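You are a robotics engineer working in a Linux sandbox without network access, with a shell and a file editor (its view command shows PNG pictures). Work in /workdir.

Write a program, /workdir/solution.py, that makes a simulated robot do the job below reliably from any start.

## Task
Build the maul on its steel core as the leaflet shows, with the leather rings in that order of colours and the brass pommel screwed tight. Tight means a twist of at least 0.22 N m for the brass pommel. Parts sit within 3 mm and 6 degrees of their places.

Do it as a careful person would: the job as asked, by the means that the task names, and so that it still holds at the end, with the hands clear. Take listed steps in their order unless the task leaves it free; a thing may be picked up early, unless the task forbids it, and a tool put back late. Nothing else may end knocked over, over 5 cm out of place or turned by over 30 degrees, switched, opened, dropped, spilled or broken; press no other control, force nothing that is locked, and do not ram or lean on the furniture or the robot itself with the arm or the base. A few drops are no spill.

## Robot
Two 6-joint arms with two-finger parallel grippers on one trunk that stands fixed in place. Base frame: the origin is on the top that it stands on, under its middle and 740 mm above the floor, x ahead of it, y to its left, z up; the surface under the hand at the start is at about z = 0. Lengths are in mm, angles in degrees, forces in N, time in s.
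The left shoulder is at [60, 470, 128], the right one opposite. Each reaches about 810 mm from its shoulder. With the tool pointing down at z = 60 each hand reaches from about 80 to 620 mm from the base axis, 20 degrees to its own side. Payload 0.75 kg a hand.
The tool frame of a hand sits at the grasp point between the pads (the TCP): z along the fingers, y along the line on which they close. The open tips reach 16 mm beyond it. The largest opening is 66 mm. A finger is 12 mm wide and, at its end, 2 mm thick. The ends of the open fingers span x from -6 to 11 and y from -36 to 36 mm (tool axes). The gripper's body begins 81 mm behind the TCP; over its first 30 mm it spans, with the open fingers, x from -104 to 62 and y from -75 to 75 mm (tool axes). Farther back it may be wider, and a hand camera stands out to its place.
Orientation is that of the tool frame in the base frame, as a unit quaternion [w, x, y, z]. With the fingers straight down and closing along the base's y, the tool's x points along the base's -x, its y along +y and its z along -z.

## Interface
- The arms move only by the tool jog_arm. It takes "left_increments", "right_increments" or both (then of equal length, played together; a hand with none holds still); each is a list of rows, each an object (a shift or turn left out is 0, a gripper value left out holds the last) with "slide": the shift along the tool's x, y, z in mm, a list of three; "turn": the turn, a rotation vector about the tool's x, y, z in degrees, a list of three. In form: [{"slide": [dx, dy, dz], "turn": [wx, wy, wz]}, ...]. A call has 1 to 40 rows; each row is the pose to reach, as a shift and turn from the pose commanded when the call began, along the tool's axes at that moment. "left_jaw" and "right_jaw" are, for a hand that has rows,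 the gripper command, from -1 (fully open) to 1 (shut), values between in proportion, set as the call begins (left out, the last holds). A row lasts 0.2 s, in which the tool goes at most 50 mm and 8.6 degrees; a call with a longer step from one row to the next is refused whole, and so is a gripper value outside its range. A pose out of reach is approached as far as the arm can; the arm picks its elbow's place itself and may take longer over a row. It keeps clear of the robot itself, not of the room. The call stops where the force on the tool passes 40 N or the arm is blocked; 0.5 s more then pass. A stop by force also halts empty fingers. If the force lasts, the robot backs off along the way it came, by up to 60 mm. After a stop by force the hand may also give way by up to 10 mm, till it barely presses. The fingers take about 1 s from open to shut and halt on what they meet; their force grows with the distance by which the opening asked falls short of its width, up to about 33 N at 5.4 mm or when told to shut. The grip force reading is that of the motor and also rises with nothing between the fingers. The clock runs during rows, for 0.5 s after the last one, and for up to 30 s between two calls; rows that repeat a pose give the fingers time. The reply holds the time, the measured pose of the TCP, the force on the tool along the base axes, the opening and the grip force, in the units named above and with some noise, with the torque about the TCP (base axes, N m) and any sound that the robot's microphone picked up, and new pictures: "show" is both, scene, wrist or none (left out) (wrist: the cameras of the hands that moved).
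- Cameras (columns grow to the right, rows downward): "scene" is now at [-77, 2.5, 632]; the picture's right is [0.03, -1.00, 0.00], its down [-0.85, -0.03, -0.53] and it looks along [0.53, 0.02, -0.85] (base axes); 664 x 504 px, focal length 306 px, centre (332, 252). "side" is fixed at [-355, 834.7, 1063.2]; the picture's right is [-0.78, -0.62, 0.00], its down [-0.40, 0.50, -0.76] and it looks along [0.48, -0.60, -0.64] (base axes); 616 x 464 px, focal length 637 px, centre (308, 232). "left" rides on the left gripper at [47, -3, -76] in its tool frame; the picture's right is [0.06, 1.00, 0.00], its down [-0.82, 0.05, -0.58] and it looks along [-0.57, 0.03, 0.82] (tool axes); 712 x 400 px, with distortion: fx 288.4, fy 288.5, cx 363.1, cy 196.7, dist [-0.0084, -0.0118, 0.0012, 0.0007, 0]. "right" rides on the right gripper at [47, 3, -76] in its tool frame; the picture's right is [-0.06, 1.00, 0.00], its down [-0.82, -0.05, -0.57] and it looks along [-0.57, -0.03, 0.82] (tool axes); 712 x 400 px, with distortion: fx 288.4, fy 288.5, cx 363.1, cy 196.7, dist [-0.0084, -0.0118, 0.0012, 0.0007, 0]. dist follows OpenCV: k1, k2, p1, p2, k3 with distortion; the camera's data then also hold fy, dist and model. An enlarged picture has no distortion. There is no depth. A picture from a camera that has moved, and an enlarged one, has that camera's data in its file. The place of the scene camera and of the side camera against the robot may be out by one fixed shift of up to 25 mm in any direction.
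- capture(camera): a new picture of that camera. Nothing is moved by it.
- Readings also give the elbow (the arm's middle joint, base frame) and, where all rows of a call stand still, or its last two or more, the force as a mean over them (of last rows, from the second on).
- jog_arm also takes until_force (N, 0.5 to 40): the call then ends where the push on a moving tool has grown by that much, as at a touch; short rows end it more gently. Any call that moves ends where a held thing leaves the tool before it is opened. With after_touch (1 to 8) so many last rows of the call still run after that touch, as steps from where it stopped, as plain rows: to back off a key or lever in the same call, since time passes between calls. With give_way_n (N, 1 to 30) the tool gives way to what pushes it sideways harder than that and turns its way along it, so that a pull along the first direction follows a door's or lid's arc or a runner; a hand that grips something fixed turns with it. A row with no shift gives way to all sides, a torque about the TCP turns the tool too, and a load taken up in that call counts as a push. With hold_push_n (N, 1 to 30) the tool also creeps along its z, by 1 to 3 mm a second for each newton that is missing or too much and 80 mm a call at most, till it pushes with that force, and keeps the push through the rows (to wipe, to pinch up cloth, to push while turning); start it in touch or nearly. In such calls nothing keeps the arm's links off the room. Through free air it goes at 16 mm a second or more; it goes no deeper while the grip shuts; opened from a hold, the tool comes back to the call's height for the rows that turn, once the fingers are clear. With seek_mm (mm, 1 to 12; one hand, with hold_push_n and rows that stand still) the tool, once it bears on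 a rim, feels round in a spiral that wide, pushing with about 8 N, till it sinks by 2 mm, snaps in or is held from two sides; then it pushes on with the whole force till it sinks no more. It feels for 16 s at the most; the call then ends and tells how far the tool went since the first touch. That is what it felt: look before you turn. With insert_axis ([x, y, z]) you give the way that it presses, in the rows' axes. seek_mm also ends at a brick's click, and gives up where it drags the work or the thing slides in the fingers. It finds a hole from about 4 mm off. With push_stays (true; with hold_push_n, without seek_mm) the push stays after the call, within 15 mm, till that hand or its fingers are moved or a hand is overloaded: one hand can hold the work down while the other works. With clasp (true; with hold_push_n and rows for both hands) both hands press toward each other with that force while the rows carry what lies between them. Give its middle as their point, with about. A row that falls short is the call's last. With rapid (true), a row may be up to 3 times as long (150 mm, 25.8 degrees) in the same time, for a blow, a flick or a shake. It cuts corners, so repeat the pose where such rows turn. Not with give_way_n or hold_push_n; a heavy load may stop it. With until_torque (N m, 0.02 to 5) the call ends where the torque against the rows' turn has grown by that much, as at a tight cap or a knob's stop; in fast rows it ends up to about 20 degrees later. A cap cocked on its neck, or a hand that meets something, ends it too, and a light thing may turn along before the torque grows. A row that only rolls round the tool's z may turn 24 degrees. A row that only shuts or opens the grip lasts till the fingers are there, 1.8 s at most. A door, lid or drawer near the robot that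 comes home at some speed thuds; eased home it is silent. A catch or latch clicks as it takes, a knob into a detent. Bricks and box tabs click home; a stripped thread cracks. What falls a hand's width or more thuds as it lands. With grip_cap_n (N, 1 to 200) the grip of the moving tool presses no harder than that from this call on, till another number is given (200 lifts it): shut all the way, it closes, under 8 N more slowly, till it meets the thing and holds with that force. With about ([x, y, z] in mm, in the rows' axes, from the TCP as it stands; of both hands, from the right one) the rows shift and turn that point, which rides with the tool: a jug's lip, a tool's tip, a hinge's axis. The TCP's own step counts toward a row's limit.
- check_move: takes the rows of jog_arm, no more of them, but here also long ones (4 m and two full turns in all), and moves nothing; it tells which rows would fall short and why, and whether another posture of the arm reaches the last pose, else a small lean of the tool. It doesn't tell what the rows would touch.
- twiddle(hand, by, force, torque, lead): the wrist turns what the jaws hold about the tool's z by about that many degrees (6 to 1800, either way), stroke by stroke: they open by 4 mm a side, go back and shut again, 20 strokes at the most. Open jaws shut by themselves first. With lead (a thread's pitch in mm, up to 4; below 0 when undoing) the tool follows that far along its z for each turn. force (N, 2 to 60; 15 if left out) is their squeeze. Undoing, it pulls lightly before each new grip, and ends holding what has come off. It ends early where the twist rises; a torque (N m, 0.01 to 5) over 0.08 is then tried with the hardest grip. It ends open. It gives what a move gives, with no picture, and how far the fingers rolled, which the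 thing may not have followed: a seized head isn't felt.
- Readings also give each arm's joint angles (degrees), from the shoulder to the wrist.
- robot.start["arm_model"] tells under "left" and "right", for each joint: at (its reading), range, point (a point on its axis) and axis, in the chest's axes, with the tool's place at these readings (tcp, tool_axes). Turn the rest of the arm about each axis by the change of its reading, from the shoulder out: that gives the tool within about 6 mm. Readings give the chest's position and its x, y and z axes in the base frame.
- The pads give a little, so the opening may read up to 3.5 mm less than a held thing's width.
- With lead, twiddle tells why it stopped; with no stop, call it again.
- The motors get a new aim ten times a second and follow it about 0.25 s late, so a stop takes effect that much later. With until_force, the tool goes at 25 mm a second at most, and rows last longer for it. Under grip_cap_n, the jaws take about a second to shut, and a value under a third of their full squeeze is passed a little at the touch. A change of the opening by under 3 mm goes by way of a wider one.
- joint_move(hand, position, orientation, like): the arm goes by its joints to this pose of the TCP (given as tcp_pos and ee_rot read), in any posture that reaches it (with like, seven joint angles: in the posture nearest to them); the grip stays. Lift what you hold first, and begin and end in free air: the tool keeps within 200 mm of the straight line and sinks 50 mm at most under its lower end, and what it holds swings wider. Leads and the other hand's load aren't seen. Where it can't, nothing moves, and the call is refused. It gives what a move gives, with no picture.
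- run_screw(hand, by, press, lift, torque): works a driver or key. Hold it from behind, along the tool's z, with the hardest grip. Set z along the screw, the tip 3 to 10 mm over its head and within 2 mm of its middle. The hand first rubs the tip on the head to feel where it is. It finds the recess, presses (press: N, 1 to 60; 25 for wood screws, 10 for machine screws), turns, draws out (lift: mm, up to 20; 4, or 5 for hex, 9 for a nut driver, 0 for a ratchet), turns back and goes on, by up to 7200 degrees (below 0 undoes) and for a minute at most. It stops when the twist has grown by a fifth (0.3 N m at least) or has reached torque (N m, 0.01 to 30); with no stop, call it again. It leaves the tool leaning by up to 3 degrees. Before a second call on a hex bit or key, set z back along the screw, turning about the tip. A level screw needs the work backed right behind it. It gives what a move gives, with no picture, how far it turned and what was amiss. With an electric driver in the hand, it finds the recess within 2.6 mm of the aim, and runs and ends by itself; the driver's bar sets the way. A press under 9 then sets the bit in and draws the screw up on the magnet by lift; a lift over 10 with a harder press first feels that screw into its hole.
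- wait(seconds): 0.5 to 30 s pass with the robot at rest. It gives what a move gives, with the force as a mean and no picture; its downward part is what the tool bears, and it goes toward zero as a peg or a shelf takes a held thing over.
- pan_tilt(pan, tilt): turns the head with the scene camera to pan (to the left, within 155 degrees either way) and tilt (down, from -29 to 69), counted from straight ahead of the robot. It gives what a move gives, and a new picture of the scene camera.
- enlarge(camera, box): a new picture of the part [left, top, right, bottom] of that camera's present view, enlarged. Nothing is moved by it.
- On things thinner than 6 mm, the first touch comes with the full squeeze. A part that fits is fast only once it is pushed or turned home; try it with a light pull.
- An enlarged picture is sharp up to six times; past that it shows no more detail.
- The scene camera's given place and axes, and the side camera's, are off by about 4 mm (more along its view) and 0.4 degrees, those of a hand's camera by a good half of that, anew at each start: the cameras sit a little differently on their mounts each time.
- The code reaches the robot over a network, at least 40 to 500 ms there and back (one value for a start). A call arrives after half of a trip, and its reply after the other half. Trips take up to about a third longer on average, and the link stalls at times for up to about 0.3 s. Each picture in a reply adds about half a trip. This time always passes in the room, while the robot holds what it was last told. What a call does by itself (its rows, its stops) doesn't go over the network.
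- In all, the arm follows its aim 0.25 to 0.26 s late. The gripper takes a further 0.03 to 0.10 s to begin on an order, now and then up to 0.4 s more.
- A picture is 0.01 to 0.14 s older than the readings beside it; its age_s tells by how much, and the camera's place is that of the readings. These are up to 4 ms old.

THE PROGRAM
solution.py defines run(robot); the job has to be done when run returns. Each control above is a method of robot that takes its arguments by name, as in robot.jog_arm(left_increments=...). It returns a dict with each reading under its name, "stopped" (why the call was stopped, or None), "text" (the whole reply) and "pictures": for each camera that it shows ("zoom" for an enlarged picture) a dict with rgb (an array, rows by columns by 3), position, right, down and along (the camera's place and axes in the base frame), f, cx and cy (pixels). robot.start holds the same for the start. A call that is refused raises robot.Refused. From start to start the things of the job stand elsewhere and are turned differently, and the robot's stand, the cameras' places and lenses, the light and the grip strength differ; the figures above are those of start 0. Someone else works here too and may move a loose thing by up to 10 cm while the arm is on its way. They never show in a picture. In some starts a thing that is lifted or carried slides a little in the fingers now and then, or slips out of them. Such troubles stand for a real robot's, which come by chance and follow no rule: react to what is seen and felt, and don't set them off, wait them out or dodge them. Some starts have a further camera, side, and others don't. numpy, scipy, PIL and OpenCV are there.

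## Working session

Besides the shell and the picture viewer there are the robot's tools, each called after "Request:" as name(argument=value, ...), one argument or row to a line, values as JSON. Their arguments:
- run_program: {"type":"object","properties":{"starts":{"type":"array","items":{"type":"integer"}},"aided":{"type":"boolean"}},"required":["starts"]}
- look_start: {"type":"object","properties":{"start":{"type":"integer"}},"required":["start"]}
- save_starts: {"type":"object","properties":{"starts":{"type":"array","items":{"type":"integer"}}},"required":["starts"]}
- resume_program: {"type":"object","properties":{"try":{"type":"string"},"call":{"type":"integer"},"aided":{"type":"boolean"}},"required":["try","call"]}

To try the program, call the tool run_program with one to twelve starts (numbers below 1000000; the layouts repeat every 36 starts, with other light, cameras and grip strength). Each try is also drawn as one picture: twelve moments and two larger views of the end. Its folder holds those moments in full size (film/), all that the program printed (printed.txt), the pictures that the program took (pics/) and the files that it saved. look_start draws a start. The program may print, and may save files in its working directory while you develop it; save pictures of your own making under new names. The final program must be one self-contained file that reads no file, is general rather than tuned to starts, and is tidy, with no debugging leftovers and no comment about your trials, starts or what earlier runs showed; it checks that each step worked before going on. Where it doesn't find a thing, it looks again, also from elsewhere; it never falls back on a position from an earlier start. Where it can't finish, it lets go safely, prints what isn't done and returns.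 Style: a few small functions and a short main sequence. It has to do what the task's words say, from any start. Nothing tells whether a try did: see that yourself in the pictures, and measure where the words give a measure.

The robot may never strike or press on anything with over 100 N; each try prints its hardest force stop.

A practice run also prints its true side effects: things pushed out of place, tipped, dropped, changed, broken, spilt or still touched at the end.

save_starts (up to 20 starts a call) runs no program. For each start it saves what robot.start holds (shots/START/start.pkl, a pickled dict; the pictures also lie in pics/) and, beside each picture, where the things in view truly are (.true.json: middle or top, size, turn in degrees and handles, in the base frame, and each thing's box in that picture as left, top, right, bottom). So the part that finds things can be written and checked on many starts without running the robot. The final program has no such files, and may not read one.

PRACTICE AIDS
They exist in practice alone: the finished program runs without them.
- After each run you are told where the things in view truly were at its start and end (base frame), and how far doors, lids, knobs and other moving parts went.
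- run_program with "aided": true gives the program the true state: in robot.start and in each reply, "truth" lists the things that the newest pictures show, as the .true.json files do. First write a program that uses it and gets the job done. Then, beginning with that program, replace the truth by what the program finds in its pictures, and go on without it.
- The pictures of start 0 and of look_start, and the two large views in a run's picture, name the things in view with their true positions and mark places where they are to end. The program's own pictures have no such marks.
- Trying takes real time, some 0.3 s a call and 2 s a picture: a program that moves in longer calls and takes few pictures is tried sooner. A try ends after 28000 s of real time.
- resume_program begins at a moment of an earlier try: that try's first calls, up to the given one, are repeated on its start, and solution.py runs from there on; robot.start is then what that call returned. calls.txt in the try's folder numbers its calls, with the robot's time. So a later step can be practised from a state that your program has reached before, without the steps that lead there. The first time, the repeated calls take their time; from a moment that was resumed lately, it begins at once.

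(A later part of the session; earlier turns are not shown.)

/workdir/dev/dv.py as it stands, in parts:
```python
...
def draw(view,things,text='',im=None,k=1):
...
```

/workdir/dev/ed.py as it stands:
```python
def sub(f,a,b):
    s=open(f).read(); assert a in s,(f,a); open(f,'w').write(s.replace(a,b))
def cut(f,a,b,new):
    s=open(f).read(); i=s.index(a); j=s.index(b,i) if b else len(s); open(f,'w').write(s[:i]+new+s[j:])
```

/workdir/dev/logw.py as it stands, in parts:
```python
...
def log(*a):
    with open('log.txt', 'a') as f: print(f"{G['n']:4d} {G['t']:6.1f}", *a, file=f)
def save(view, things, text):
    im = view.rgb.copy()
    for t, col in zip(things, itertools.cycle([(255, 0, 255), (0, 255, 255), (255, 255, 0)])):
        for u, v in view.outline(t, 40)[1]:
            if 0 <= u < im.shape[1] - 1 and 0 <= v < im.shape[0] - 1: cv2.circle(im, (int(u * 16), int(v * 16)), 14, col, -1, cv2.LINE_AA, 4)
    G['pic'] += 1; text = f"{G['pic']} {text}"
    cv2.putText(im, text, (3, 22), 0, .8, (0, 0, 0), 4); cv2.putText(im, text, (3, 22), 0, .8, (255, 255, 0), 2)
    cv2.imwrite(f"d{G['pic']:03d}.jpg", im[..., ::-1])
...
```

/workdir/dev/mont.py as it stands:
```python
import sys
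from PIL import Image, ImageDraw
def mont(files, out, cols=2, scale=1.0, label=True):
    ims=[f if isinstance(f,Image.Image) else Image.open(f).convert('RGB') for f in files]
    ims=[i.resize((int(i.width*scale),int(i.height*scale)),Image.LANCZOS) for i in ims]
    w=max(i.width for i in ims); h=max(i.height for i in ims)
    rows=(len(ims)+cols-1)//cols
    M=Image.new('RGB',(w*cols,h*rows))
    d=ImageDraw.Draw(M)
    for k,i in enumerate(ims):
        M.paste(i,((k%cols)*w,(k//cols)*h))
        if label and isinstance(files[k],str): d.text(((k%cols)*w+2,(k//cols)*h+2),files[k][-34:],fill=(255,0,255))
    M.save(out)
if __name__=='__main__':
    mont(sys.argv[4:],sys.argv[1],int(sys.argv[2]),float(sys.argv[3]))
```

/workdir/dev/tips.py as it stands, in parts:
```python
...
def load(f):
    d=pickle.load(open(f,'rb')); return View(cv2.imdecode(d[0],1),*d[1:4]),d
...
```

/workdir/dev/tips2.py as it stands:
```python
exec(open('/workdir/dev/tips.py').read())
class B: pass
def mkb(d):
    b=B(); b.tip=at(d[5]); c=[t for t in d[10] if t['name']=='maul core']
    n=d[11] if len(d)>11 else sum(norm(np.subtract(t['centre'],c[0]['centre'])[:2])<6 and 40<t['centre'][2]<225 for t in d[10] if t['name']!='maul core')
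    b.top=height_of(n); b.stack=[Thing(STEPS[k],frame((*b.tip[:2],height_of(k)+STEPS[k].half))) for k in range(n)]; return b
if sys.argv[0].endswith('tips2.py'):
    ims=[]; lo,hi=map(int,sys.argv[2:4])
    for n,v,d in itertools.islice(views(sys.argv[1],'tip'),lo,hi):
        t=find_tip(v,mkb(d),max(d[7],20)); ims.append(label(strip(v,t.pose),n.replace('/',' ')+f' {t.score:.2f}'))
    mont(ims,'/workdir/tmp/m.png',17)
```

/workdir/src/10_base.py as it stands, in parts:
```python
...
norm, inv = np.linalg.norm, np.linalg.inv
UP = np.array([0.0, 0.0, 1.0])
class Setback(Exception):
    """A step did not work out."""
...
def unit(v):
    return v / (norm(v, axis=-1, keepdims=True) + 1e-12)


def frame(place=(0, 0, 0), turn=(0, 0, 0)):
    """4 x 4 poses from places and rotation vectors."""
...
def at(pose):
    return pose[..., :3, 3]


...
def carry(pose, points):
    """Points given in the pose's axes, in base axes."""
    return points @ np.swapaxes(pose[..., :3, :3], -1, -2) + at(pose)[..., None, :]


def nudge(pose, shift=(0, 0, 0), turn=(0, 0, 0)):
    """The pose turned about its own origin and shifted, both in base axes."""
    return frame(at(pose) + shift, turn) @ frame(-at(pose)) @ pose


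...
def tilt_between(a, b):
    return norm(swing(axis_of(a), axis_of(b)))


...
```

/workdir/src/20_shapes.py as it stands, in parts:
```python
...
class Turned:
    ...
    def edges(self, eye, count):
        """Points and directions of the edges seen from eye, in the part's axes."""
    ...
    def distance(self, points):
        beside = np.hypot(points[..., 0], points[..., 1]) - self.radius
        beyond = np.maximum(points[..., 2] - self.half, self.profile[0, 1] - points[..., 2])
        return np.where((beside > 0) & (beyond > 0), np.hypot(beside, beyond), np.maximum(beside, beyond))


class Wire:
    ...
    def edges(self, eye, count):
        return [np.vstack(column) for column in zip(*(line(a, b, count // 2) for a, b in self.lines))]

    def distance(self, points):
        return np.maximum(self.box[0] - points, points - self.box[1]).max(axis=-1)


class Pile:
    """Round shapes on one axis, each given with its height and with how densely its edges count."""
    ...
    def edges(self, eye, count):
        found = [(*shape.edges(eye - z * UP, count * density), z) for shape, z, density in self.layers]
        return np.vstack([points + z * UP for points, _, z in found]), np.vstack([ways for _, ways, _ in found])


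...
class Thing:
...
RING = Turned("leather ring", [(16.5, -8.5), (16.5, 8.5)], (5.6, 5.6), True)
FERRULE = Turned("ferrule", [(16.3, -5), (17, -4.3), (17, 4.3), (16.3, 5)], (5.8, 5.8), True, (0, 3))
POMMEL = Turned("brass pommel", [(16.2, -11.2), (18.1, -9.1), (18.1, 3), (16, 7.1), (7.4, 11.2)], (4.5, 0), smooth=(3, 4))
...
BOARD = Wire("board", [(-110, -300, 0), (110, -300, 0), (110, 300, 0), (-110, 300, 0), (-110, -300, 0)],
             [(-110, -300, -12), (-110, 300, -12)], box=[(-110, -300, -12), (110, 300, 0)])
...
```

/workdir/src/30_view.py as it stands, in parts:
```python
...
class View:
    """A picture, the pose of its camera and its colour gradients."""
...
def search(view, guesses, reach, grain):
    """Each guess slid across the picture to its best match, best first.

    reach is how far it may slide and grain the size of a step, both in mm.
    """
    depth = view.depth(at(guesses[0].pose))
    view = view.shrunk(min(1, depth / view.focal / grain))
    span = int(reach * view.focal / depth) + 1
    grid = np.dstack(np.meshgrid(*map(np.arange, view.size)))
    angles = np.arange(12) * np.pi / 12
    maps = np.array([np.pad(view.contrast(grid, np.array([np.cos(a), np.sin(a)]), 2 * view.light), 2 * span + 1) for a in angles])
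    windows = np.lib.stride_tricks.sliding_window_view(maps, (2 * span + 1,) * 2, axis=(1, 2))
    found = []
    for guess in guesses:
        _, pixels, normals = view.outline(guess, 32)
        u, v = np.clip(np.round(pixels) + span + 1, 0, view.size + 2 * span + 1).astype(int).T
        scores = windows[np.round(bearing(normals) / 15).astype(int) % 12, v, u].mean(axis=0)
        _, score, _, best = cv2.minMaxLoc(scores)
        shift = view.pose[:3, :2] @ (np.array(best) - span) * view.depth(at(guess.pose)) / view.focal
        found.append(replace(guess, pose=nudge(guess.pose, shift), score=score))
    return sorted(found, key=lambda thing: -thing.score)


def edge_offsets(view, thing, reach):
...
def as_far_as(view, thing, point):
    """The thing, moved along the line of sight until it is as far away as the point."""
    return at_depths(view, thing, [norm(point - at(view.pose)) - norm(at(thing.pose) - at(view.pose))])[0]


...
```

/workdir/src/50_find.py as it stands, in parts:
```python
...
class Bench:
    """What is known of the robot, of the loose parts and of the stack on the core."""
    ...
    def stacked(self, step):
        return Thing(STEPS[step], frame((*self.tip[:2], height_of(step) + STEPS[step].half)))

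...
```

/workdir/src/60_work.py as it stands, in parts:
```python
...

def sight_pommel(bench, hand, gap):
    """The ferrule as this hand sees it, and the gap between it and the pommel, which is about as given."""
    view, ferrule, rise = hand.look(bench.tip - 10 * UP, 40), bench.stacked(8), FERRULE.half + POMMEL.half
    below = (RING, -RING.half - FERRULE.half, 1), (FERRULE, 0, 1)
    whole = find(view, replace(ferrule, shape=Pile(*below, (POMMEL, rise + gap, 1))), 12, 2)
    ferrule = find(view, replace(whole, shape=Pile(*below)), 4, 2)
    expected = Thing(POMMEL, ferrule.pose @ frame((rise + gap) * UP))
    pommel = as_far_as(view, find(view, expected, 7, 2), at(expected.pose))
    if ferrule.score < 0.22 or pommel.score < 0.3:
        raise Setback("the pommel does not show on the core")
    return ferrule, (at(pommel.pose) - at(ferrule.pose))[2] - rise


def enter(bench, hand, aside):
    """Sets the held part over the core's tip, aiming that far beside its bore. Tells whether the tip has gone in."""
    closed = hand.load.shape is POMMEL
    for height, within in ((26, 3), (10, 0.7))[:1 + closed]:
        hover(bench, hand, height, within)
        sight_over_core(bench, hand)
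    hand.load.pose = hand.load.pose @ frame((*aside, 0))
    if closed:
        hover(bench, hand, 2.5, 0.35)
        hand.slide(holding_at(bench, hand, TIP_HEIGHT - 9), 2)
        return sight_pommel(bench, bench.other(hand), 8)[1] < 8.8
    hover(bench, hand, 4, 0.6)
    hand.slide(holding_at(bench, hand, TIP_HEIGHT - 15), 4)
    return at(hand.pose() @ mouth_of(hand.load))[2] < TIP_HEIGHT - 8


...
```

```bash
cd /workdir && awk '/===== 9/{f=1} /check_stack/{if(f)exit} f' runs/038_start8/log.txt | grep -v "find_tip" | cut -c1-200 | tail -n +10 | head -90; for d in runs/03[48]_start*; do echo $d; awk '/===== 9/{f=1} /check_stack/{if(f)exit} f' $d/log.txt | grep -E "sight_pommel<.*brass|enter|shows_st| thread" | sed -E 's/.*(sight_pommel|shows_stacked)<.* pommel ([0-9.]+) exp.*true/     \1 \2 true/' | cut -c1-200 | tr '\n' ' ' | tr -s ' '; echo; done
```

```text
 389  723.2   check_load [12.2  0.8 17.6] [-32.1   1.1 -47.5]
 389  723.2   pick ok
 391  731.0   settle right True [-1.5 -1.2 -1.6] 1.5
 393  733.6      d134 sight_over_core<g left brass pommel 0.66 exp [362.1   6.8 270.9] off [2.  0.7 0.1] 0.4 true [363.   7. 269.] tilt 1 core tilt 0 0.4s
 395  740.4      d136 sight_over_core<g left brass pommel 0.63 exp [362.    6.9 268.3] off [-1.8  3.9 -1.1] 0.5 true [363.   7. 268.] tilt 1 core tilt 0 0.3s
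 395  740.4   sight_over_core [10.6 -0.7 17.8] [-31.5   1.1 -47.9] now [364.    7.2 268.8]
 398  745.8   settle right True [-0.1  0.5 -0.9] 1.5
 399  745.8      d138 sight_over_core<g left brass pommel 0.58 exp [360.8   4.6 253.4] off [-3.5  2.5 -1.1] 0.4 true [359.   5. 253.] tilt 2 core tilt 0 0.2s
 401  752.2      d140 sight_over_core<g left brass pommel 0.66 exp [360.4   4.2 256.2] off [-0.2  0.3 -0.6] 1.3 true [359.   4. 254.] tilt 2 core tilt 0 0.3s
 401  752.2   sight_over_core [11.1 -0.2 19.4] [-31.3   1.2 -48. ] now [360.    4.7 253.3]
 406  760.5   settle right True [ 0.1 -0.2 -1.2] 1.0
 408  762.7      d141 sight_pommel<g left tip 0.46 exp [360.7   5.  215. ] off [-0.6  0.   0.6] 0.5  core tilt 0 0.5s
 408  762.7      d142 sight_pommel<g left tip 0.65 exp [360.1   5.  215.6] off [0.2 0.9 0.2] 1.0  core tilt 0 0.3s
 408  762.7      d143 sight_pommel<g left brass pommel 0.64 exp [360.4   6.5 239.9] off [ 1.8 -2.2  3.6] 0.8 true [361.   5. 242.] tilt 0 core tilt 0 0.3s
 408  762.7   sight_pommel 8 -> 11.1
 408  762.7   enter False (0, 0) [ 1.4  1.  -0.9] [12.9 19.4  8.9]
 412  770.5   settle right True [ 0.2 -0.  -1.8] 0.1
 413  770.5      d145 sight_over_core<g left brass pommel 0.69 exp [360.5   5.3 271.5] off [ 0.2 -0.7  1. ] 1.2 true [359.   4. 271.] tilt 1 core tilt 0 0.4s
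 415  777.2      d147 sight_over_core<g left brass pommel 0.65 exp [360.9   4.7 268.6] off [-3.6  3.1 -0. ] 1.0 true [360.   4. 269.] tilt 1 core tilt 0 0.3s
 415  777.2   sight_over_core [10.5 -0.1 17.7] [-31.9   1.3 -47.6] now [360.8   4.4 269.9]
 417  781.2   settle right True [-0.2  0.  -1.2] 0.8
 418  781.2      d149 sight_over_core<g left brass pommel 0.60 exp [361.    5.2 253.9] off [-2.7  2.3 -1.3] 0.8 true [360.   4. 253.] tilt 1 core tilt 0 0.3s
 420  787.4      d151 sight_over_core<g left brass pommel 0.69 exp [361.    4.4 255.9] off [ 0.4 -0.1 -0.7] 0.6 true [360.   4. 254.] tilt 0 core tilt 0 0.3s
 420  787.4   sight_over_core [10.8 -0.4 19. ] [-31.7   1.2 -47.7] now [361.4   4.3 253.2]
 425  795.8   settle right False [0.7 0.9 1.3] 0.7
 427  797.7      d152 sight_pommel<g left tip 0.41 exp [360.7   5.  215. ] off [1.4 6.5 0.6] 0.6  core tilt 0 0.5s
 427  797.7      d153 sight_pommel<g left tip 0.68 exp [362.2  11.5 215.6] off [-1.5 -5.1  0.2] 1.0  core tilt 0 0.3s
 427  797.7      d154 sight_pommel<g left brass pommel 0.63 exp [360.8   6.9 240. ] off [-0.1 -2.4  1.6] 0.9 true [359.   5. 240.] tilt 0 core tilt 0 0.3s
 427  797.7   sight_pommel 8 -> 9.1
 427  797.7   enter False (0, 0) [ 0.1  0.7 -2.4] [13.8 20.9  6.1]
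 431  805.4   settle right True [ 0.1  0.3 -0.5] 0.2
 432  805.4      d156 sight_over_core<g left brass pommel 0.68 exp [360.7   4.9 270.2] off [-0.2 -0.   0.3] 1.1 true [359.   4. 269.] tilt 0 core tilt 0 0.4s
 434  812.0      d158 sight_over_core<g left brass pommel 0.65 exp [359.8   4.4 270.2] off [-4.3  2.7 -0.5] 0.8 true [358.   4. 270.] tilt 0 core tilt 0 0.3s
 434  812.0   sight_over_core [11.8 -1.4 17.9] [-31.5   0.9 -47.9] now [360.    2.5 270.1]
 439  820.2   settle right True [ 0.3  0.7 -0. ] 0.5
 440  820.2      d160 sight_over_core<g left brass pommel 0.61 exp [360.3   4.2 252.6] off [-2.6  4.2 -0.5] 0.9 true [359.   5. 252.] tilt 0 core tilt 0 0.3s
 442  826.5      d162 sight_over_core<g left brass pommel 0.69 exp [360.8   4.7 253.3] off [ 0.4  1.4 -0. ] 1.4 true [360.   6. 252.] tilt 0 core tilt 0 0.4s
 442  826.5   sight_over_core [11.  -1.2 18. ] [-31.9   1.1 -47.6] now [361.1   5.3 252.4]
 447  834.9   settle right True [ 0.4  0.1 -1.8] 0.7
 449  837.1      d163 sight_pommel<g left tip 0.49 exp [360.7   5.  215. ] off [-0.2  1.   0.8] 1.0  core tilt 0 0.5s
 449  837.1      d164 sight_pommel<g left tip 0.69 exp [360.6   6.  215.8] off [0.1 0.3 0.1] 0.7  core tilt 0 0.3s
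 449  837.1      d165 sight_pommel<g left brass pommel 0.67 exp [360.8   7.  240.1] off [-1.6 -0.8  3.5] 2.1 true [358.   6. 242.] tilt 1 core tilt 0 0.3s
 449  837.1   sight_pommel 8 -> 11.1
 449  837.1   enter False (1, 0) [-0.   1.1  0.2] [11.2 18.2  7.9]
 453  845.4   settle right True [-0.1 -0.1 -1. ] 0.3
 454  845.4      d167 sight_over_core<g left brass pommel 0.68 exp [360.8   5.3 270.8] off [-1.8  0.5  0. ] 0.7 true [358.   5. 269.] tilt 1 core tilt 0 0.2s
 456  851.9      d169 sight_over_core<g left brass pommel 0.64 exp [360.1   4.4 270.4] off [-5.1  3.8 -0.9] 0.7 true [357.   5. 270.] tilt 1 core tilt 0 0.3s
 456  851.9   sight_over_core [11.2 -0.8 18.1] [-31.8   1.2 -47.6] now [358.8   4.6 269.9]
 458  856.0   settle right True [ 0.1  0.1 -2. ] 0.3
 459  856.0      d171 sight_over_core<g left brass pommel 0.61 exp [360.5   4.8 254.4] off [-3.6  3.5 -0.7] 0.7 true [359.   5. 255.] tilt 0 core tilt 0 0.4s
 461  862.6      d173 sight_over_core<g left brass pommel 0.66 exp [360.4   4.1 256. ] off [0.5 0.9 0. ] 1.0 true [359.   4. 255.] tilt 0 core tilt 0 0.2s
 461  862.6   sight_over_core [10.4 -0.6 18.8] [-32.    1.1 -47.5] now [360.9   4.8 254.6]
 463  866.5   settle right True [ 0.3 -0.1 -1.2] 0.1
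 465  868.7      d174 sight_pommel<g left tip 0.44 exp [360.7   5.  215. ] off [0.1 1.9 0.8] 1.2  core tilt 0 0.5s
 465  868.7      d175 sight_pommel<g left tip 0.62 exp [360.8   6.9 215.8] off [-0.4 -0.6  1.1] 3.8  core tilt 0 0.3s
 465  868.7      d176 sight_pommel<g left brass pommel 0.64 exp [360.7   8.4 241. ] off [ 0.7 -5.   2.7] 4.9 true [360.   3. 242.] tilt 1 core tilt 0 0.2s
 465  868.7   sight_pommel 8 -> 9.5
 465  868.7   enter False (-1, 0) [ 0.2 -0.5 -0.2] [12.2 19.4  9.3]
 469  876.6   settle right True [-0.7 -0.   0.3] 0.1
 470  876.6      d178 sight_over_core<g left brass pommel 0.68 exp [361.6   5.3 269.4] off [ 0.3  0.6 -0. ] 0.6 true [360.   5. 268.] tilt 0 core tilt 0 0.2s
 472  883.0      d180 sight_over_core<g left brass pommel 0.66 exp [361.    4.8 269. ] off [-3.   2.6 -0.5] 0.7 true [360.   4. 269.] tilt 0 core tilt 0 0.4s
 472  883.0   sight_over_core [11.1 -0.3 18.2] [-31.9   1.4 -47.6] now [361.2   4.1 268.9]
 477  891.1   settle right True [0.4 0.3 0.9] 0.2
 478  891.1      d182 sight_over_core<g left brass pommel 0.61 exp [360.3   4.7 251.5] off [-2.8  2.2 -0.6] 0.8 true [359.   4. 252.] tilt 0 core tilt 0 0.3s
 480  897.5      d184 sight_over_core<g left brass pommel 0.68 exp [360.5   4.4 254.5] off [ 0.5 -1.   0.3] 0.7 true [359.   4. 253.] tilt 1 core tilt 0 0.3s
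 480  897.5   sight_over_core [11.6 -1.  18.7] [-31.7   0.9 -47.7] now [361.1   3.6 252.4]
 485  905.9   settle right True [-0.1  0.5 -0.9] 0.8
 487  908.0      d185 sight_pommel<g left tip 0.45 exp [360.7   5.  215. ] off [0.6 2.8 0.8] 1.5  core tilt 0 0.5s
 487  908.0      d186 sight_pommel<g left tip 0.64 exp [361.4   7.8 215.8] off [-0.  -0.1  0.9] 3.4  core tilt 0 0.3s
 487  908.0      d187 sight_pommel<g left brass pommel 0.64 exp [361.9   9.7 240.8] off [-0.1 -5.2  2.8] 4.9 true [360.   4. 242.] tilt 1 core tilt 0 0.3s
 487  908.0   sight_pommel 8 -> 9.5
 487  908.0   enter False (0, 1) [ 1.4  0.5 -1. ] [2.4 2.8 5.2]
 491  915.6   settle right True [ 0.  -0.2  1.6] 0.2
 492  915.6      d189 sight_over_core<g left brass pommel 0.69 exp [360.8   5.5 268.2] off [-0.1 -0.   0.7] 0.9 true [359.   5. 267.] tilt 0 core tilt 0 0.3s
 494  922.0      d191 sight_over_core<g left brass pommel 0.65 exp [360.3   4.6 267.8] off [-3.5  2.5  0.2] 0.7 true [358.   4. 268.] tilt 0 core tilt 0 0.3s
 494  922.0   sight_over_core [11.5 -0.9 18. ] [-31.4   0.8 -47.9] now [360.    3.3 268.2]
 498  928.5   settle right True [ 0.2  0.1 -1.7] 0.5
 499  928.5      d193 sight_over_core<g left brass pommel 0.63 exp [360.5   4.8 254.3] off [-3.1  3.9 -1. ] 1.0 true [359.   5. 254.] tilt 0 core tilt 0 0.3s
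 501  934.9      d195 sight_over_core<g left brass pommel 0.67 exp [360.5   4.6 256.1] off [ 0.4  1.8 -0.5] 1.3 true [359.   5. 254.] tilt 0 core tilt 0 0.3s
 501  934.9   sight_over_core [10.9 -0.4 19.1] [-32.    1.4 -47.5] now [360.4   5.8 253.8]
 506  943.2   settle right True [-0.1 -0.1 -5.2] 0.3
 508  945.8      d196 sight_pommel<g left tip 0.59 exp [360.7   5.  215. ] off [-0.1 -0.1  0.7] 0.6  core tilt 0 0.5s
 508  945.8      d197 sight_pommel<g left tip 0.67 exp [360.7   4.9 215.7] off [0.4 1.7 0.1] 0.9  core tilt 0 0.7s
 508  945.8      d198 sight_pommel<g left brass pommel 0.64 exp [361.1   7.2 240. ] off [ 0.1 -2.1 -0.2] 0.7 true [360.   5. 239.] tilt 0 core tilt 0 0.6s
 508  945.8   sight_pommel 8 -> 7.4
 508  945.8   enter True (0, -1) [ 0.6  0.3 -4.4] [13.3 18.9  7.6]
 509  950.9   thread [ 0.1 -2.5  6.4] [ -8.3 -22.7 -11.3]
 510  952.1   grip right 54.2 54.0 0.0
 513  960.4   stand_back ok
 514  960.4      d199 shows_stacked<<genexpr> scene brass pommel 0.79 exp [360.7   5.  238.2] off [-0.3  0.   0.7] 0.4 true [360.   5. 238.] tilt 0 core tilt 0 0.2s
runs/034_start1
 sight_pommel 0.62 true [311. -42. 240.] tilt 5 core tilt 0 0.4s 373 632.4 enter True (0, 0) [ 1.3 1.5 -2.8] [ 3.2 3.6 11.5] 374 636.2 thread [0.2 0.8 8.4] [ -7.1 -17.4 -4. ] shows_stacked 0.79 true [310. -45. 238.] tilt 0 core tilt 0 0.2s 
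runs/034_start12
 sight_pommel 0.59 true [311. 55. 239.] tilt 0 core tilt 0 0.2s 379 647.1 enter True (0, 0) [ 0. -0.8 -3.9] [ 1.8 -2.2 7.8] 380 650.5 thread [1.3 0.5 5.8] [-13. 10.3 -10.6] shows_stacked 0.80 true [310. 55. 238.] tilt 0 core tilt 0 0.3s 
runs/034_start13
 sight_pommel 0.64 true [359. 4. 239.] tilt 0 core tilt 0 0.2s 385 634.9 enter True (0, 0) [-0.2 0.2 -4.2] [5. 9.7 8.3] 386 638.1 thread [-1.5 -0.4 7.1] [ -8.2 -22.4 -11. ] shows_stacked 0.70 true [360. 5. 238.] tilt 0 core tilt 0 0.3s 
runs/034_start15
 sight_pommel 0.62 true [360. 5. 239.] tilt 0 core tilt 0 0.2s 392 702.1 enter True (0, 0) [ 0.7 -1.6 -5. ] [ 3.3 -8.1 10.4] 393 705.8 thread [0.7 0.4 6.4] [-14.8 13.8 -6.5] shows_stacked 0.68 true [360. 5. 238.] tilt 0 core tilt 0 0.2s 
runs/034_start17
 shows_stacked 0.53 true [322. -40. 23.] tilt 0 core tilt 0 0.3s 
runs/034_start18
 sight_pommel 0.61 true [310. 53. 239.] tilt 0 core tilt 0 0.4s 392 615.9 enter True (0, 0) [ 0.4 -0.4 -4. ] [ 9.8 23.8 8.6] 393 619.4 thread [0.1 0.1 9.1] [ -7.4 -26.7 -14.3] shows_stacked 0.72 true [310. 55. 238.] tilt 0 core tilt 0 0.2s 
runs/034_start19
 sight_pommel 0.62 true [311. -43. 239.] tilt 0 core tilt 0 0.2s 384 657.4 enter True (0, 0) [ 1. 2.1 -4.1] [ 4.2 7.6 10.5] 385 661.0 thread [0.1 1.2 9.2] [ -3.8 -14.7 -3.7] shows_stacked 0.73 true [310. -44. 238.] tilt 0 core tilt 0 0.2s 
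runs/034_start2
 sight_pommel 0.58 true [310. -45. 239.] tilt 0 core tilt 0 0.2s 396 751.9 enter True (0, 0) [ 1.1 0.3 -3.6] [ 7. 14.2 7.7] 397 755.6 thread [1.6 0.7 7.5] [ -5.2 -14.9 -0.1] shows_stacked 0.77 true [310. -45. 238.] tilt 0 core tilt 0 0.2s 
runs/034_start36
 sight_pommel 0.61 true [310. -45. 239.] tilt 0 core tilt 0 0.2s 410 742.1 enter True (0, 0) [ 1. 0.3 -5.1] [ 9.2 15.4 8.7] 411 745.8 thread [0.6 0.3 4.2] [ -4.8 -17.5 -5.2] shows_stacked 0.72 true [310. -45. 238.] tilt 0 core tilt 0 0.3s 
runs/034_start5
 sight_pommel 0.59 true [360. -45. 239.] tilt 0 core tilt 0 0.2s 387 601.9 enter True (0, 0) [ 0.6 -0.5 -5.8] [14.1 18.1 10.3] 388 605.1 thread [-0.4 -0.7 4.3] [-12.4 -21.6 -14. ] shows_stacked 0.73 true [360. -45. 238.] tilt 0 core tilt 0 0.2s 
runs/034_start6
 sight_pommel 0.65 true [309. -46. 239.] tilt 0 core tilt 0 0.2s 370 591.8 enter True (0, 0) [ 0.3 -0.7 -4.3] [ 8.2 16.3 8.3] 371 595.0 thread [-1.1 0.7 6.3] [ -5.9 -16.9 -11.5] shows_stacked 0.76 true [310. -45. 238.] tilt 0 core tilt 0 0.2s 
runs/034_start7

runs/038_start10
 sight_pommel 0.55 true [359. -45. 239.] tilt 0 core tilt 0 0.2s 423 752.8 enter True (0, 0) [-0.2 -0.1 -4.3] [-1.9 -1.6 4.4] 424 756.7 thread [0.1 0.1 7. ] [ -6.2 -19.3 -8.2] shows_stacked 0.74 true [360. -45. 238.] tilt 0 core tilt 0 0.2s 
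runs/038_start11
 sight_pommel 0.61 true [310. -45. 239.] tilt 0 core tilt 0 0.3s 377 686.8 enter True (0, 0) [-0.3 -0.3 -6.1] [ 13.2 -21.8 8. ] 378 691.2 thread [2.7 2. 5.8] [-15.5 21.1 -13.2] shows_stacked 0.73 true [310. -45. 238.] tilt 0 core tilt 0 0.2s 
runs/038_start14
 sight_pommel 0.53 true [359. 55. 239.] tilt 0 core tilt 0 0.3s 372 661.8 enter True (0, 0) [ 0.7 0. -3.9] [14.3 20.6 6.7] 373 665.7 thread [-0.7 -1. 1.3] [ -6.7 -28.5 -14.5] shows_stacked 0.79 true [360. 55. 238.] tilt 0 core tilt 0 0.3s 
runs/038_start15
 sight_pommel 0.34 true [359. 7. 242.] tilt 2 core tilt 0 0.3s 383 719.1 enter True (0, 0) [-0.3 0. -1.5] [-1.9 2.3 5.1] 384 723.5 thread [2. 0.6 6.4] [-14.5 12. -7.7] shows_stacked 0.72 true [360. 5. 238.] tilt 0 core tilt 0 0.2s 
runs/038_start16
 sight_pommel 0.57 true [360. 56. 239.] tilt 0 core tilt 0 0.3s 388 657.6 enter True (0, 0) [ 0.6 1.1 -4.9] [ 8.8 15.3 9.5] 389 661.8 thread [-0.7 1.7 4. ] [ -6. -24.8 -9.5] shows_stacked 0.71 true [360. 55. 238.] tilt 0 core tilt 0 0.3s 
runs/038_start17
 sight_pommel 0.58 true [308. 53. 242.] tilt 1 core tilt 0 0.3s 445 878.7 enter True (0, 0) [-0.4 -0.6 -0.8] [11.7 21.7 11.1] 446 883.3 thread [-2.5 -0.9 6.6] [ -6.7 -28.1 -14. ] shows_stacked 0.73 true [309. 55. 239.] tilt 0 core tilt 0 0.3s 
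runs/038_start19
 sight_pommel 0.66 true [310. -46. 242.] tilt 2 core tilt 0 0.3s 375 672.6 enter False (0, 0) [0.8 0.1 0. ] [-2.1 -5.1 2. ] sight_pommel 0.66 true [311. -43. 239.] tilt 1 core tilt 1 0.3s 393 704.8 enter True (0, 0) [ 1.2 2.3 -3.5] [ 2.5 6.7 11.7] 394 709.0 thread [ 0.8 1.6 10.8] [ -5.1 -14. -3.2] shows_stacked 0.74 true [310. -45. 238.] tilt 0 core tilt 0 0.2s 
runs/038_start2
 sight_pommel 0.63 true [310. -45. 239.] tilt 0 core tilt 0 0.3s 384 755.3 enter True (0, 0) [ 0.8 0.6 -4.3] [ 7.8 12.2 11.5] 385 760.1 thread [0.8 3.4 6.3] [ -5.1 -15.8 -1.6] shows_stacked 0.74 true [310. -45. 238.] tilt 0 core tilt 0 0.2s 
runs/038_start39
 sight_pommel 0.61 true [359. 4. 239.] tilt 0 core tilt 0 0.3s 424 754.7 enter True (0, 0) [ 0.3 0.6 -5.3] [ 11.4 -18.4 6.8] 425 758.9 thread [-0.5 4.5 1.6] [-16.5 15.5 -16.3] shows_stacked 0.77 true [360. 5. 238.] tilt 0 core tilt 0 0.3s 
runs/038_start41
 sight_pommel 0.37 true [359. -45. 241.] tilt 1 core tilt 0 0.3s 392 694.4 enter True (0, 0) [-1. 1. -3.8] [1. 2.6 5.5] 393 698.6 thread [-1.4 0. 7.4] [-11. -21.8 -13.5] shows_stacked 0.44 true [359. -40. 241.] tilt 15 core tilt 0 0.2s 
runs/038_start7
 sight_pommel 0.61 true [311. 9. 239.] tilt 1 core tilt 1 0.3s 388 641.2 enter True (0, 0) [ 1.3 3.2 -2.7] [ 5.8 11.4 13.6] 389 645.2 thread [ 0.2 0.4 11.9] [ -4.4 -15.7 0.5] 
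runs/038_start8
 sight_pommel 0.64 true [361. 5. 242.] tilt 0 core tilt 0 0.3s 408 762.7 enter False (0, 0) [ 1.4 1. -0.9] [12.9 19.4 8.9] sight_pommel 0.63 true [359. 5. 240.] tilt 0 core tilt 0 0.3s 427 797.7 enter False (0, 0) [ 0.1 0.7 -2.4] [13.8 20.9 6.1] sight_pommel 0.67 true [358. 6. 242.] tilt 1 core tilt 0 0.3s 449 837.1 enter False (1, 0) [-0. 1.1 0.2] [11.2 18.2 7.9] sight_pommel 0.64 true [360. 3. 242.] tilt 1 core tilt 0 0.2s 465 868.7 enter False (-1, 0) [ 0.2 -0.5 -0.2] [12.2 19.4 9.3] sight_pommel 0.64 true [360. 4. 242.] tilt 1 core tilt 0 0.3s 487 908.0 enter False (0, 1) [ 1.4 0.5 -1. ] [2.4 2.8 5.2] sight_pommel 0.64 true [360. 5. 239.] tilt 0 core tilt 0 0.6s 508 945.8 enter True (0, -1) [ 0.6 0.3 -4.4] [13.3 18.9 7.6] 509 950.9 thread [ 0.1 -2.5 6.4] [ -8.3 -22.7 -11.3] shows_stacked 0.79 true [360. 5. 238.] tilt 0 core tilt 0 0.2s 
```

```bash
cd /workdir && cd runs/038_start41 && python3 ../../dev/mont.py ../../tmp/m.png 3 0.7 d136.jpg d137.jpg d138.jpg d139.jpg d140.jpg d142.jpg
```

```text
(no output)
```

View /workdir/tmp/m.png

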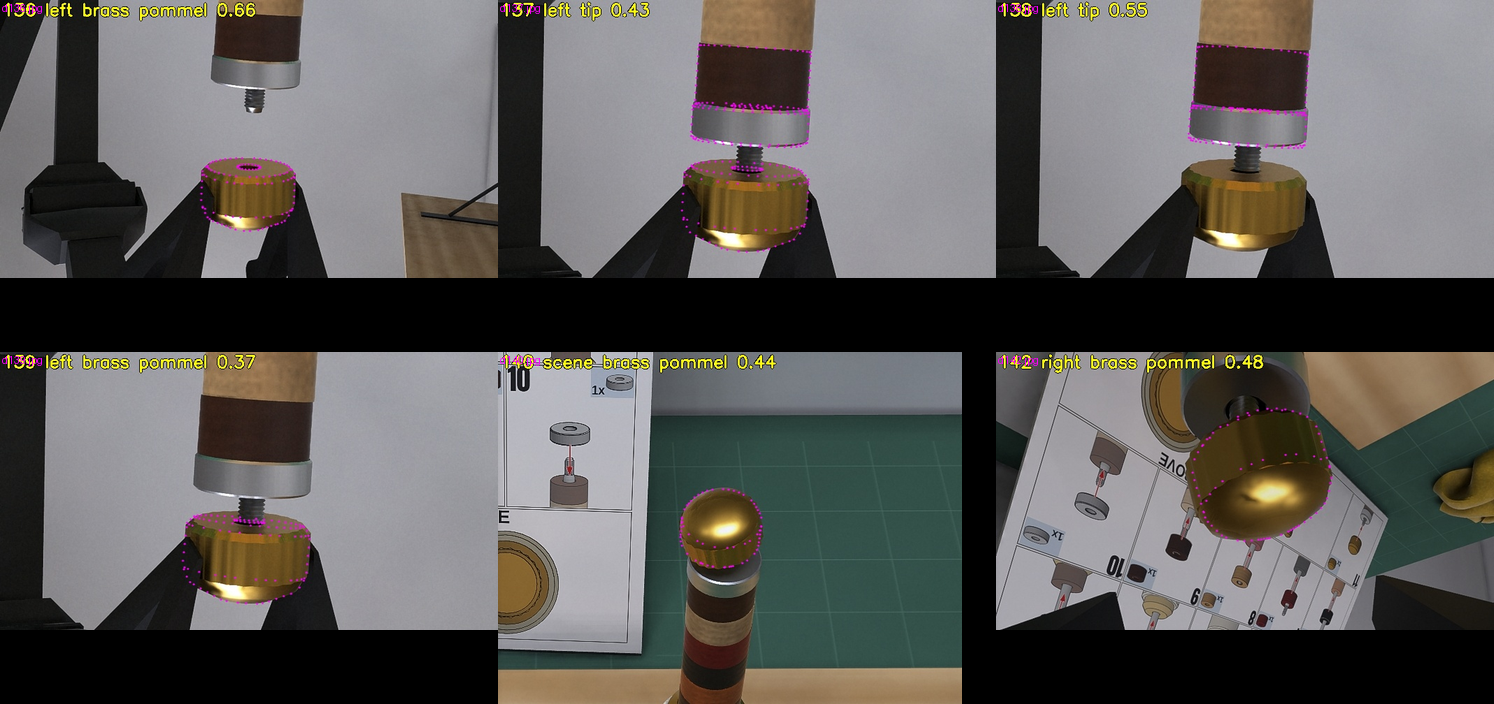

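```bash
cd /workdir && cat dev/t6.py
```

```text
"sight_pommel on saved views"
exec(open('/workdir/dev/dv.py').read())
class H:
    def look(s,*a): return s.v
for d in sorted(glob.glob(f'/workdir/runs/{sys.argv[2]}*'))[int(sys.argv[1])::2]:
    out=[]; fs=sorted(glob.glob(d+'/v*.pkl'))
    for f,g in zip(fs,fs[1:]):
        D=pickle.load(open(f,'rb'))
        if not(D[9].startswith('sight_pommel') and D[4]=='ferrule'): continue
        E=pickle.load(open(g,'rb')); gap=max(at(E[5])[2]-231.2,0)
        h=H(); h.v=View(cv2.imdecode(D[0],1),*D[1:4]); b=Bench.__new__(Bench); b.board=Thing(BOARD,frame((*at(D[5])[:2],12))); b.step=10
        tz=[t['centre'][2]-231 for t in D[10] if t['name']=='brass pommel']
        try: fe,g=sight_pommel(b,h,gap); out.append(f'{tz[0]:.0f}:{g:.1f}({fe.score:.1f},{tilt_between(fe.pose,np.eye(4)):.0f})')
        except Setback: out.append(f'{tz}:X')
    print(d[-2:],*out)
```

```bash
cd /workdir && cat > dev/t6.py <<'E'
"sight_pommel on saved views: t6.py half runs-glob [all]"
exec(open('/workdir/dev/dv.py').read())
class H:
    def look(s,*a): return s.v
LAST=[]
def find(view,thing,r,t,_f=find):
    s=_f(view,thing,r,t); LAST.append(s); return s
for d in sorted(glob.glob(f'/workdir/runs/{sys.argv[2]}*'))[int(sys.argv[1])::2]:
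    out=[]; fs=sorted(glob.glob(d+'/v*.pkl'))[100:]
    gaps=[float(l.split('sight_pommel ')[1].split()[0]) for l in open(d+'/log.txt') if ' sight_pommel ' in l and '->' in l]
    prev=None
    for f in fs:
        D=pickle.load(open(f,'rb'))
        first=D[9].startswith('sight_pommel') and D[4] in('ferrule','tip') and not(prev and prev[9].startswith('sight_pommel') and prev[4]=='tip')
        prev=D
        if not first: continue
        gap=gaps.pop(0) if gaps else 7
        if len(sys.argv)<4 and D[11]!=9: continue
        h=H(); h.v=View(cv2.imdecode(D[0],1),*D[1:4]); b=Bench.__new__(Bench); b.board=Thing(BOARD,frame((*at(D[5])[:2],12))); b.step=10
        tz=[t['centre'][2]-231 for t in D[10] if t['name']=='brass pommel']
        try: fe,g=sight_pommel(b,h,gap); out.append(f'{tz[0]:.0f}:{g:.1f}({fe.score:.1f},{LAST[-1].score:.1f},{tilt_between(fe.pose,np.eye(4)):.0f})')
        except Setback: out.append(f'{tz}:X')
        if len(out)>11: break
    print(d[-10:],*out,flush=True)
E
python3 - <<'E'
exec(open('dev/ed.py').read())
cut('src/60_work.py', 'def sight_pommel', 'def enter', '''def sight_pommel(bench, hand, gap):
    """The ferrule as this hand sees it, and the gap between it and the pommel, which is about as given."""
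    view, ferrule, rise = hand.look(bench.tip - 10 * UP, 40), bench.stacked(8), FERRULE.half + POMMEL.half
    below = (RING, -RING.half - FERRULE.half, 1), (FERRULE, 0, 1)
    rough = frame(at(find(view, replace(ferrule, shape=Pile(*below, (POMMEL, rise + gap, 1))), 12, 2).pose))
    ferrule = find(view, Thing(Pile(*below), rough), 4, 2)
    pommel = find(view, Thing(POMMEL, nudge(rough, (rise + gap) * UP)), 7, 2)
    if ferrule.score < 0.22 or pommel.score < 0.3:
        raise Setback("the pommel does not show on the core")
    for _ in range(3):
        pommel = as_far_as(view, pommel, carry(ferrule.pose, (rise + gap) * UP)[0])
        gap = at(inv(ferrule.pose) @ pommel.pose)[2] - rise
    return ferrule, gap


''')
E
sed -n '/def sight_pommel/,/def enter/p' src/60_work.py | tail -5
(python3 dev/t6.py 0 03[48] & python3 dev/t6.py 1 03[48]; wait)
```

```text
        gap = at(inv(ferrule.pose) @ pommel.pose)[2] - rise
    return ferrule, gap


def enter(bench, hand, aside):
034_start1
34_start13
34_start17
34_start19
34_start12
34_start15
34_start18
034_start2
034_start5
034_start7
34_start36 8:6.2(0.5,0.6,1)
034_start6
38_start10 8:7.9(0.5,0.6,1)
38_start11 8:7.5(0.5,0.6,0)
38_start14 8:7.5(0.6,0.5,1)
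38_start15 11:10.1(0.6,0.6,1)
38_start17 11:10.3(0.6,0.6,1)
38_start16 8:7.3(0.6,0.6,1)
038_start2 8:6.1(0.6,0.6,5)
38_start41 10:8.8(0.6,0.6,1)
38_start19 11:10.7(0.6,0.7,1) 8:6.6(0.7,0.7,4)
38_start39 8:7.4(0.6,0.6,1)
038_start7 8:7.5(0.6,0.6,1)
038_start8 11:11.2(0.7,0.6,1) 9:9.1(0.7,0.6,1) 11:11.3(0.7,0.7,2) 11:10.9(0.7,0.6,1) 11:10.8(0.7,0.6,1) 8:7.4(0.7,0.6,1)
```

```bash
cd /workdir && cat >> dev/t6.py <<'E'
    if out and len(sys.argv)<4: draw(h.v,LAST[-2:],d[-10:]+out[-1],k=1.5).crop((250,0,850,600)).save(f'/workdir/tmp/g{d.split("/")[-1]}.png')
E
(python3 dev/t6.py 0 03[48] & python3 dev/t6.py 1 03[48]; wait) >/dev/null; python3 dev/mont.py tmp/m.png 3 0.9 tmp/g038_start2.png tmp/g038_start19.png tmp/g034_start36.png tmp/g038_start41.png tmp/g038_start10.png tmp/g038_start15.png
```

```text
(no output)
```

View /workdir/tmp/m.png

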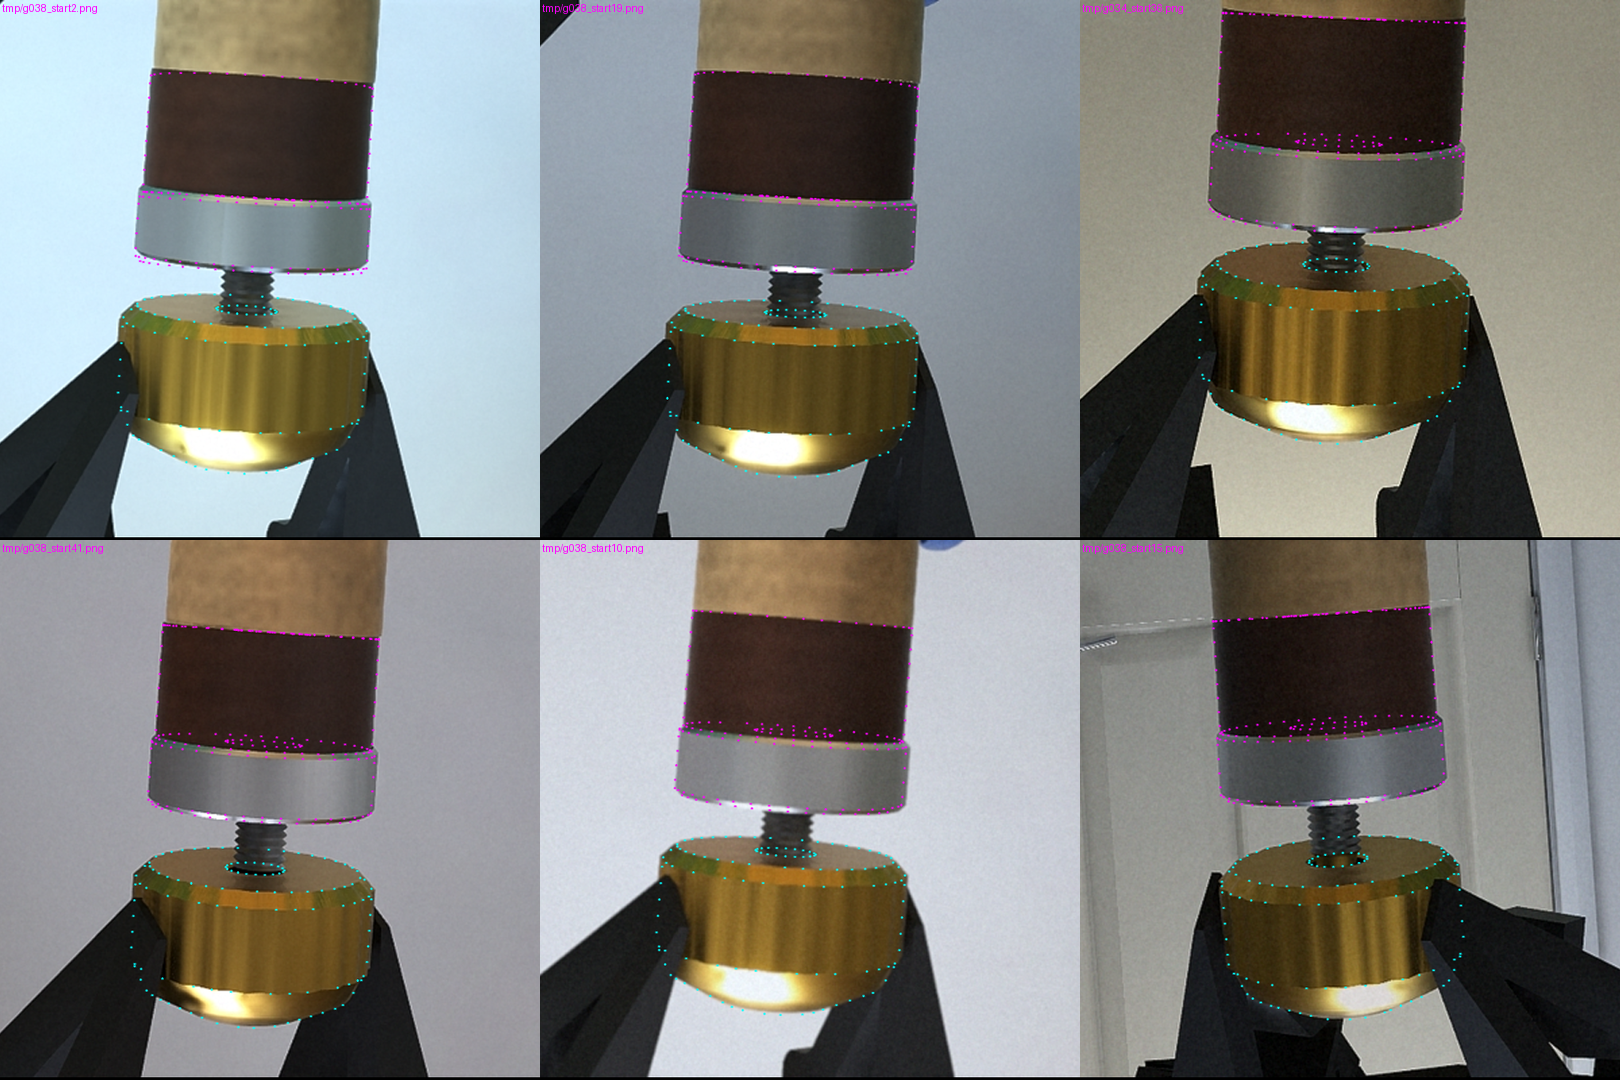

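```bash
cd /workdir && cat dev/t5.py; python3 - <<'E'
exec(open('dev/ed.py').read())
sub('src/20_shapes.py', '''        found = [(*shape.edges(eye - z * UP, count * density), z) for shape, z, density in self.layers]
        return np.vstack([points + z * UP for points, _, z in found]), np.vstack([ways for _, ways, _ in found])
''', '''        found = []
        for shape, z, density in self.layers:
            points, ways = shape.edges(eye - z * UP, count * density)
            points, seen = points + z * UP, np.ones(len(points), bool)
            sights = points + np.multiply.outer((1, 2, 4, 8, 16, 28), unit(eye - points))
            for other, height, _ in self.layers:
                if height != z:
                    seen &= other.distance(sights - height * UP).min(axis=0) > 0
            found.append((points[seen], ways[seen]))
        return [np.vstack(column) for column in zip(*found)]
''')
E
(python3 dev/t6.py 0 038 all & python3 dev/t6.py 1 038 all; wait)
```

```text
"tip search on the saved get_set and watch views"
exec(open('/workdir/dev/tips2.py').read())
ims=[]
for d in sorted(glob.glob('/workdir/runs/034*'))[int(sys.argv[1])::2]:
    for k in (1,2,4,5,6,8):
        D=pickle.load(open(f'{d}/v{k:03d}.pkl','rb')); v=View(cv2.imdecode(D[0],1),*D[1:4])
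        t=best(find_tip(v,mkb(D),a) for a in grid((-30, 0, 30), (-30, 0)) @ (v.pose[:3, 0], UP)); ims.append(label(strip(v,t.pose),f'{d[-2:]} {k} {t.score:.2f}'))
mont(ims,f'/workdir/tmp/m{sys.argv[1]}.png',18)
38_start10 8:7.9(0.7,0.6,1) 7:7.2(0.7,0.6,1) 7:6.9(0.7,0.5,1) 7:7.6(0.6,0.6,2) 5:4.8(0.6,0.5,2) 3:2.6(0.6,0.5,1) 1:0.3(0.6,0.6,1) 0:-1.0(0.6,0.5,1) 0:-1.4(0.6,0.6,2) 0:-1.3(0.6,0.6,2)
38_start11 8:7.6(0.7,0.6,0) 7:7.1(0.7,0.6,1) 7:6.8(0.7,0.6,1) 7:7.6(0.6,0.6,1) 5:5.0(0.7,0.6,1) 3:2.9(0.6,0.7,1) 1:0.5(0.6,0.7,1) 1:0.0(0.6,0.6,1) 0:-0.7(0.6,0.6,1) 0:-0.8(0.6,0.6,1)
38_start14 8:7.5(0.8,0.5,1) 7:7.4(0.6,0.6,1) 7:7.2(0.6,0.6,1) 7:7.0(0.6,0.6,1) 5:5.0(0.6,0.5,1) 3:2.9(0.6,0.6,1) 1:0.6(0.6,0.6,1) 0:-0.4(0.6,0.6,2) 0:-1.2(0.5,0.6,2) 0:-0.8(0.5,0.5,1)
38_start15 11:10.2(0.7,0.6,1) 7:7.1(0.6,0.6,1) 7:7.1(0.6,0.6,1) 7:7.3(0.6,0.6,1) 5:4.8(0.6,0.6,1) 3:3.1(0.6,0.6,1) 1:0.6(0.6,0.6,0) 1:0.2(0.6,0.6,1) 0:-0.4(0.6,0.6,1) 0:-0.4(0.6,0.6,1)
38_start17 11:10.3(0.7,0.6,1) 8:7.3(0.6,0.6,1) 8:7.4(0.6,0.6,1) 8:7.2(0.6,0.7,1) 5:5.3(0.6,0.7,1) 3:3.0(0.6,0.6,0) 1:0.4(0.6,0.7,0) 1:0.1(0.6,0.6,1) 0:-1.0(0.6,0.6,0) 0:-1.0(0.6,0.6,0)
38_start16 8:7.3(0.8,0.6,1) 7:7.2(0.6,0.6,1) 7:7.2(0.7,0.6,0) 7:7.1(0.6,0.5,1) 5:4.9(0.6,0.6,0) 3:2.8(0.6,0.6,1) 1:0.6(0.6,0.6,0) 1:-0.3(0.6,0.6,1) 0:-0.7(0.6,0.6,2) 0:-0.3(0.5,0.6,0)
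38_start19 11:10.7(0.8,0.7,1) 8:7.5(0.8,0.7,1) 7:7.0(0.7,0.6,0) 7:7.0(0.6,0.6,1) 7:7.0(0.7,0.6,0) 5:4.8(0.6,0.6,1) 3:2.7(0.6,0.6,1) 1:0.5(0.6,0.6,1) 1:-0.1(0.6,0.6,1) 0:-0.8(0.6,0.6,1) 0:-0.4(0.6,0.6,0)
038_start2 8:7.5(0.8,0.6,1) 7:7.1(0.7,0.7,0) 7:7.1(0.6,0.6,1) 7:7.2(0.7,0.7,0) 5:4.7(0.6,0.6,0) 3:2.5(0.6,0.6,1) 1:0.4(0.6,0.6,1) 1:-0.3(0.6,0.7,1) 0:-1.3(0.6,0.6,1) 0:-1.5(0.6,0.6,2) 0:-1.1(0.6,0.6,1)
38_start41 10:8.8(0.7,0.6,1) [10.0]:X [10.0]:X [10.0]:X
38_start39 8:7.4(0.8,0.6,1) 7:7.5(0.6,0.6,2) 7:7.2(0.7,0.6,2) 7:7.3(0.6,0.5,1) 5:5.3(0.7,0.6,1) 3:3.1(0.6,0.6,1) 1:0.4(0.6,0.6,1) 0:0.2(0.6,0.6,1) 0:-0.5(0.6,0.6,1) 0:-0.6(0.6,0.6,1)
038_start7 8:7.4(0.8,0.6,2)
038_start8 11:11.3(0.8,0.6,1) 9:9.3(0.8,0.6,1) 11:11.4(0.8,0.7,1) 11:10.8(0.8,0.6,1) 11:10.8(0.8,0.6,2) 8:7.4(0.8,0.6,1) 7:7.5(0.6,0.6,1) 7:7.1(0.7,0.6,1) 7:7.2(0.7,0.6,0) 5:4.5(0.6,0.6,2) 3:2.7(0.6,0.7,1) 1:0.3(0.6,0.7,1)
```

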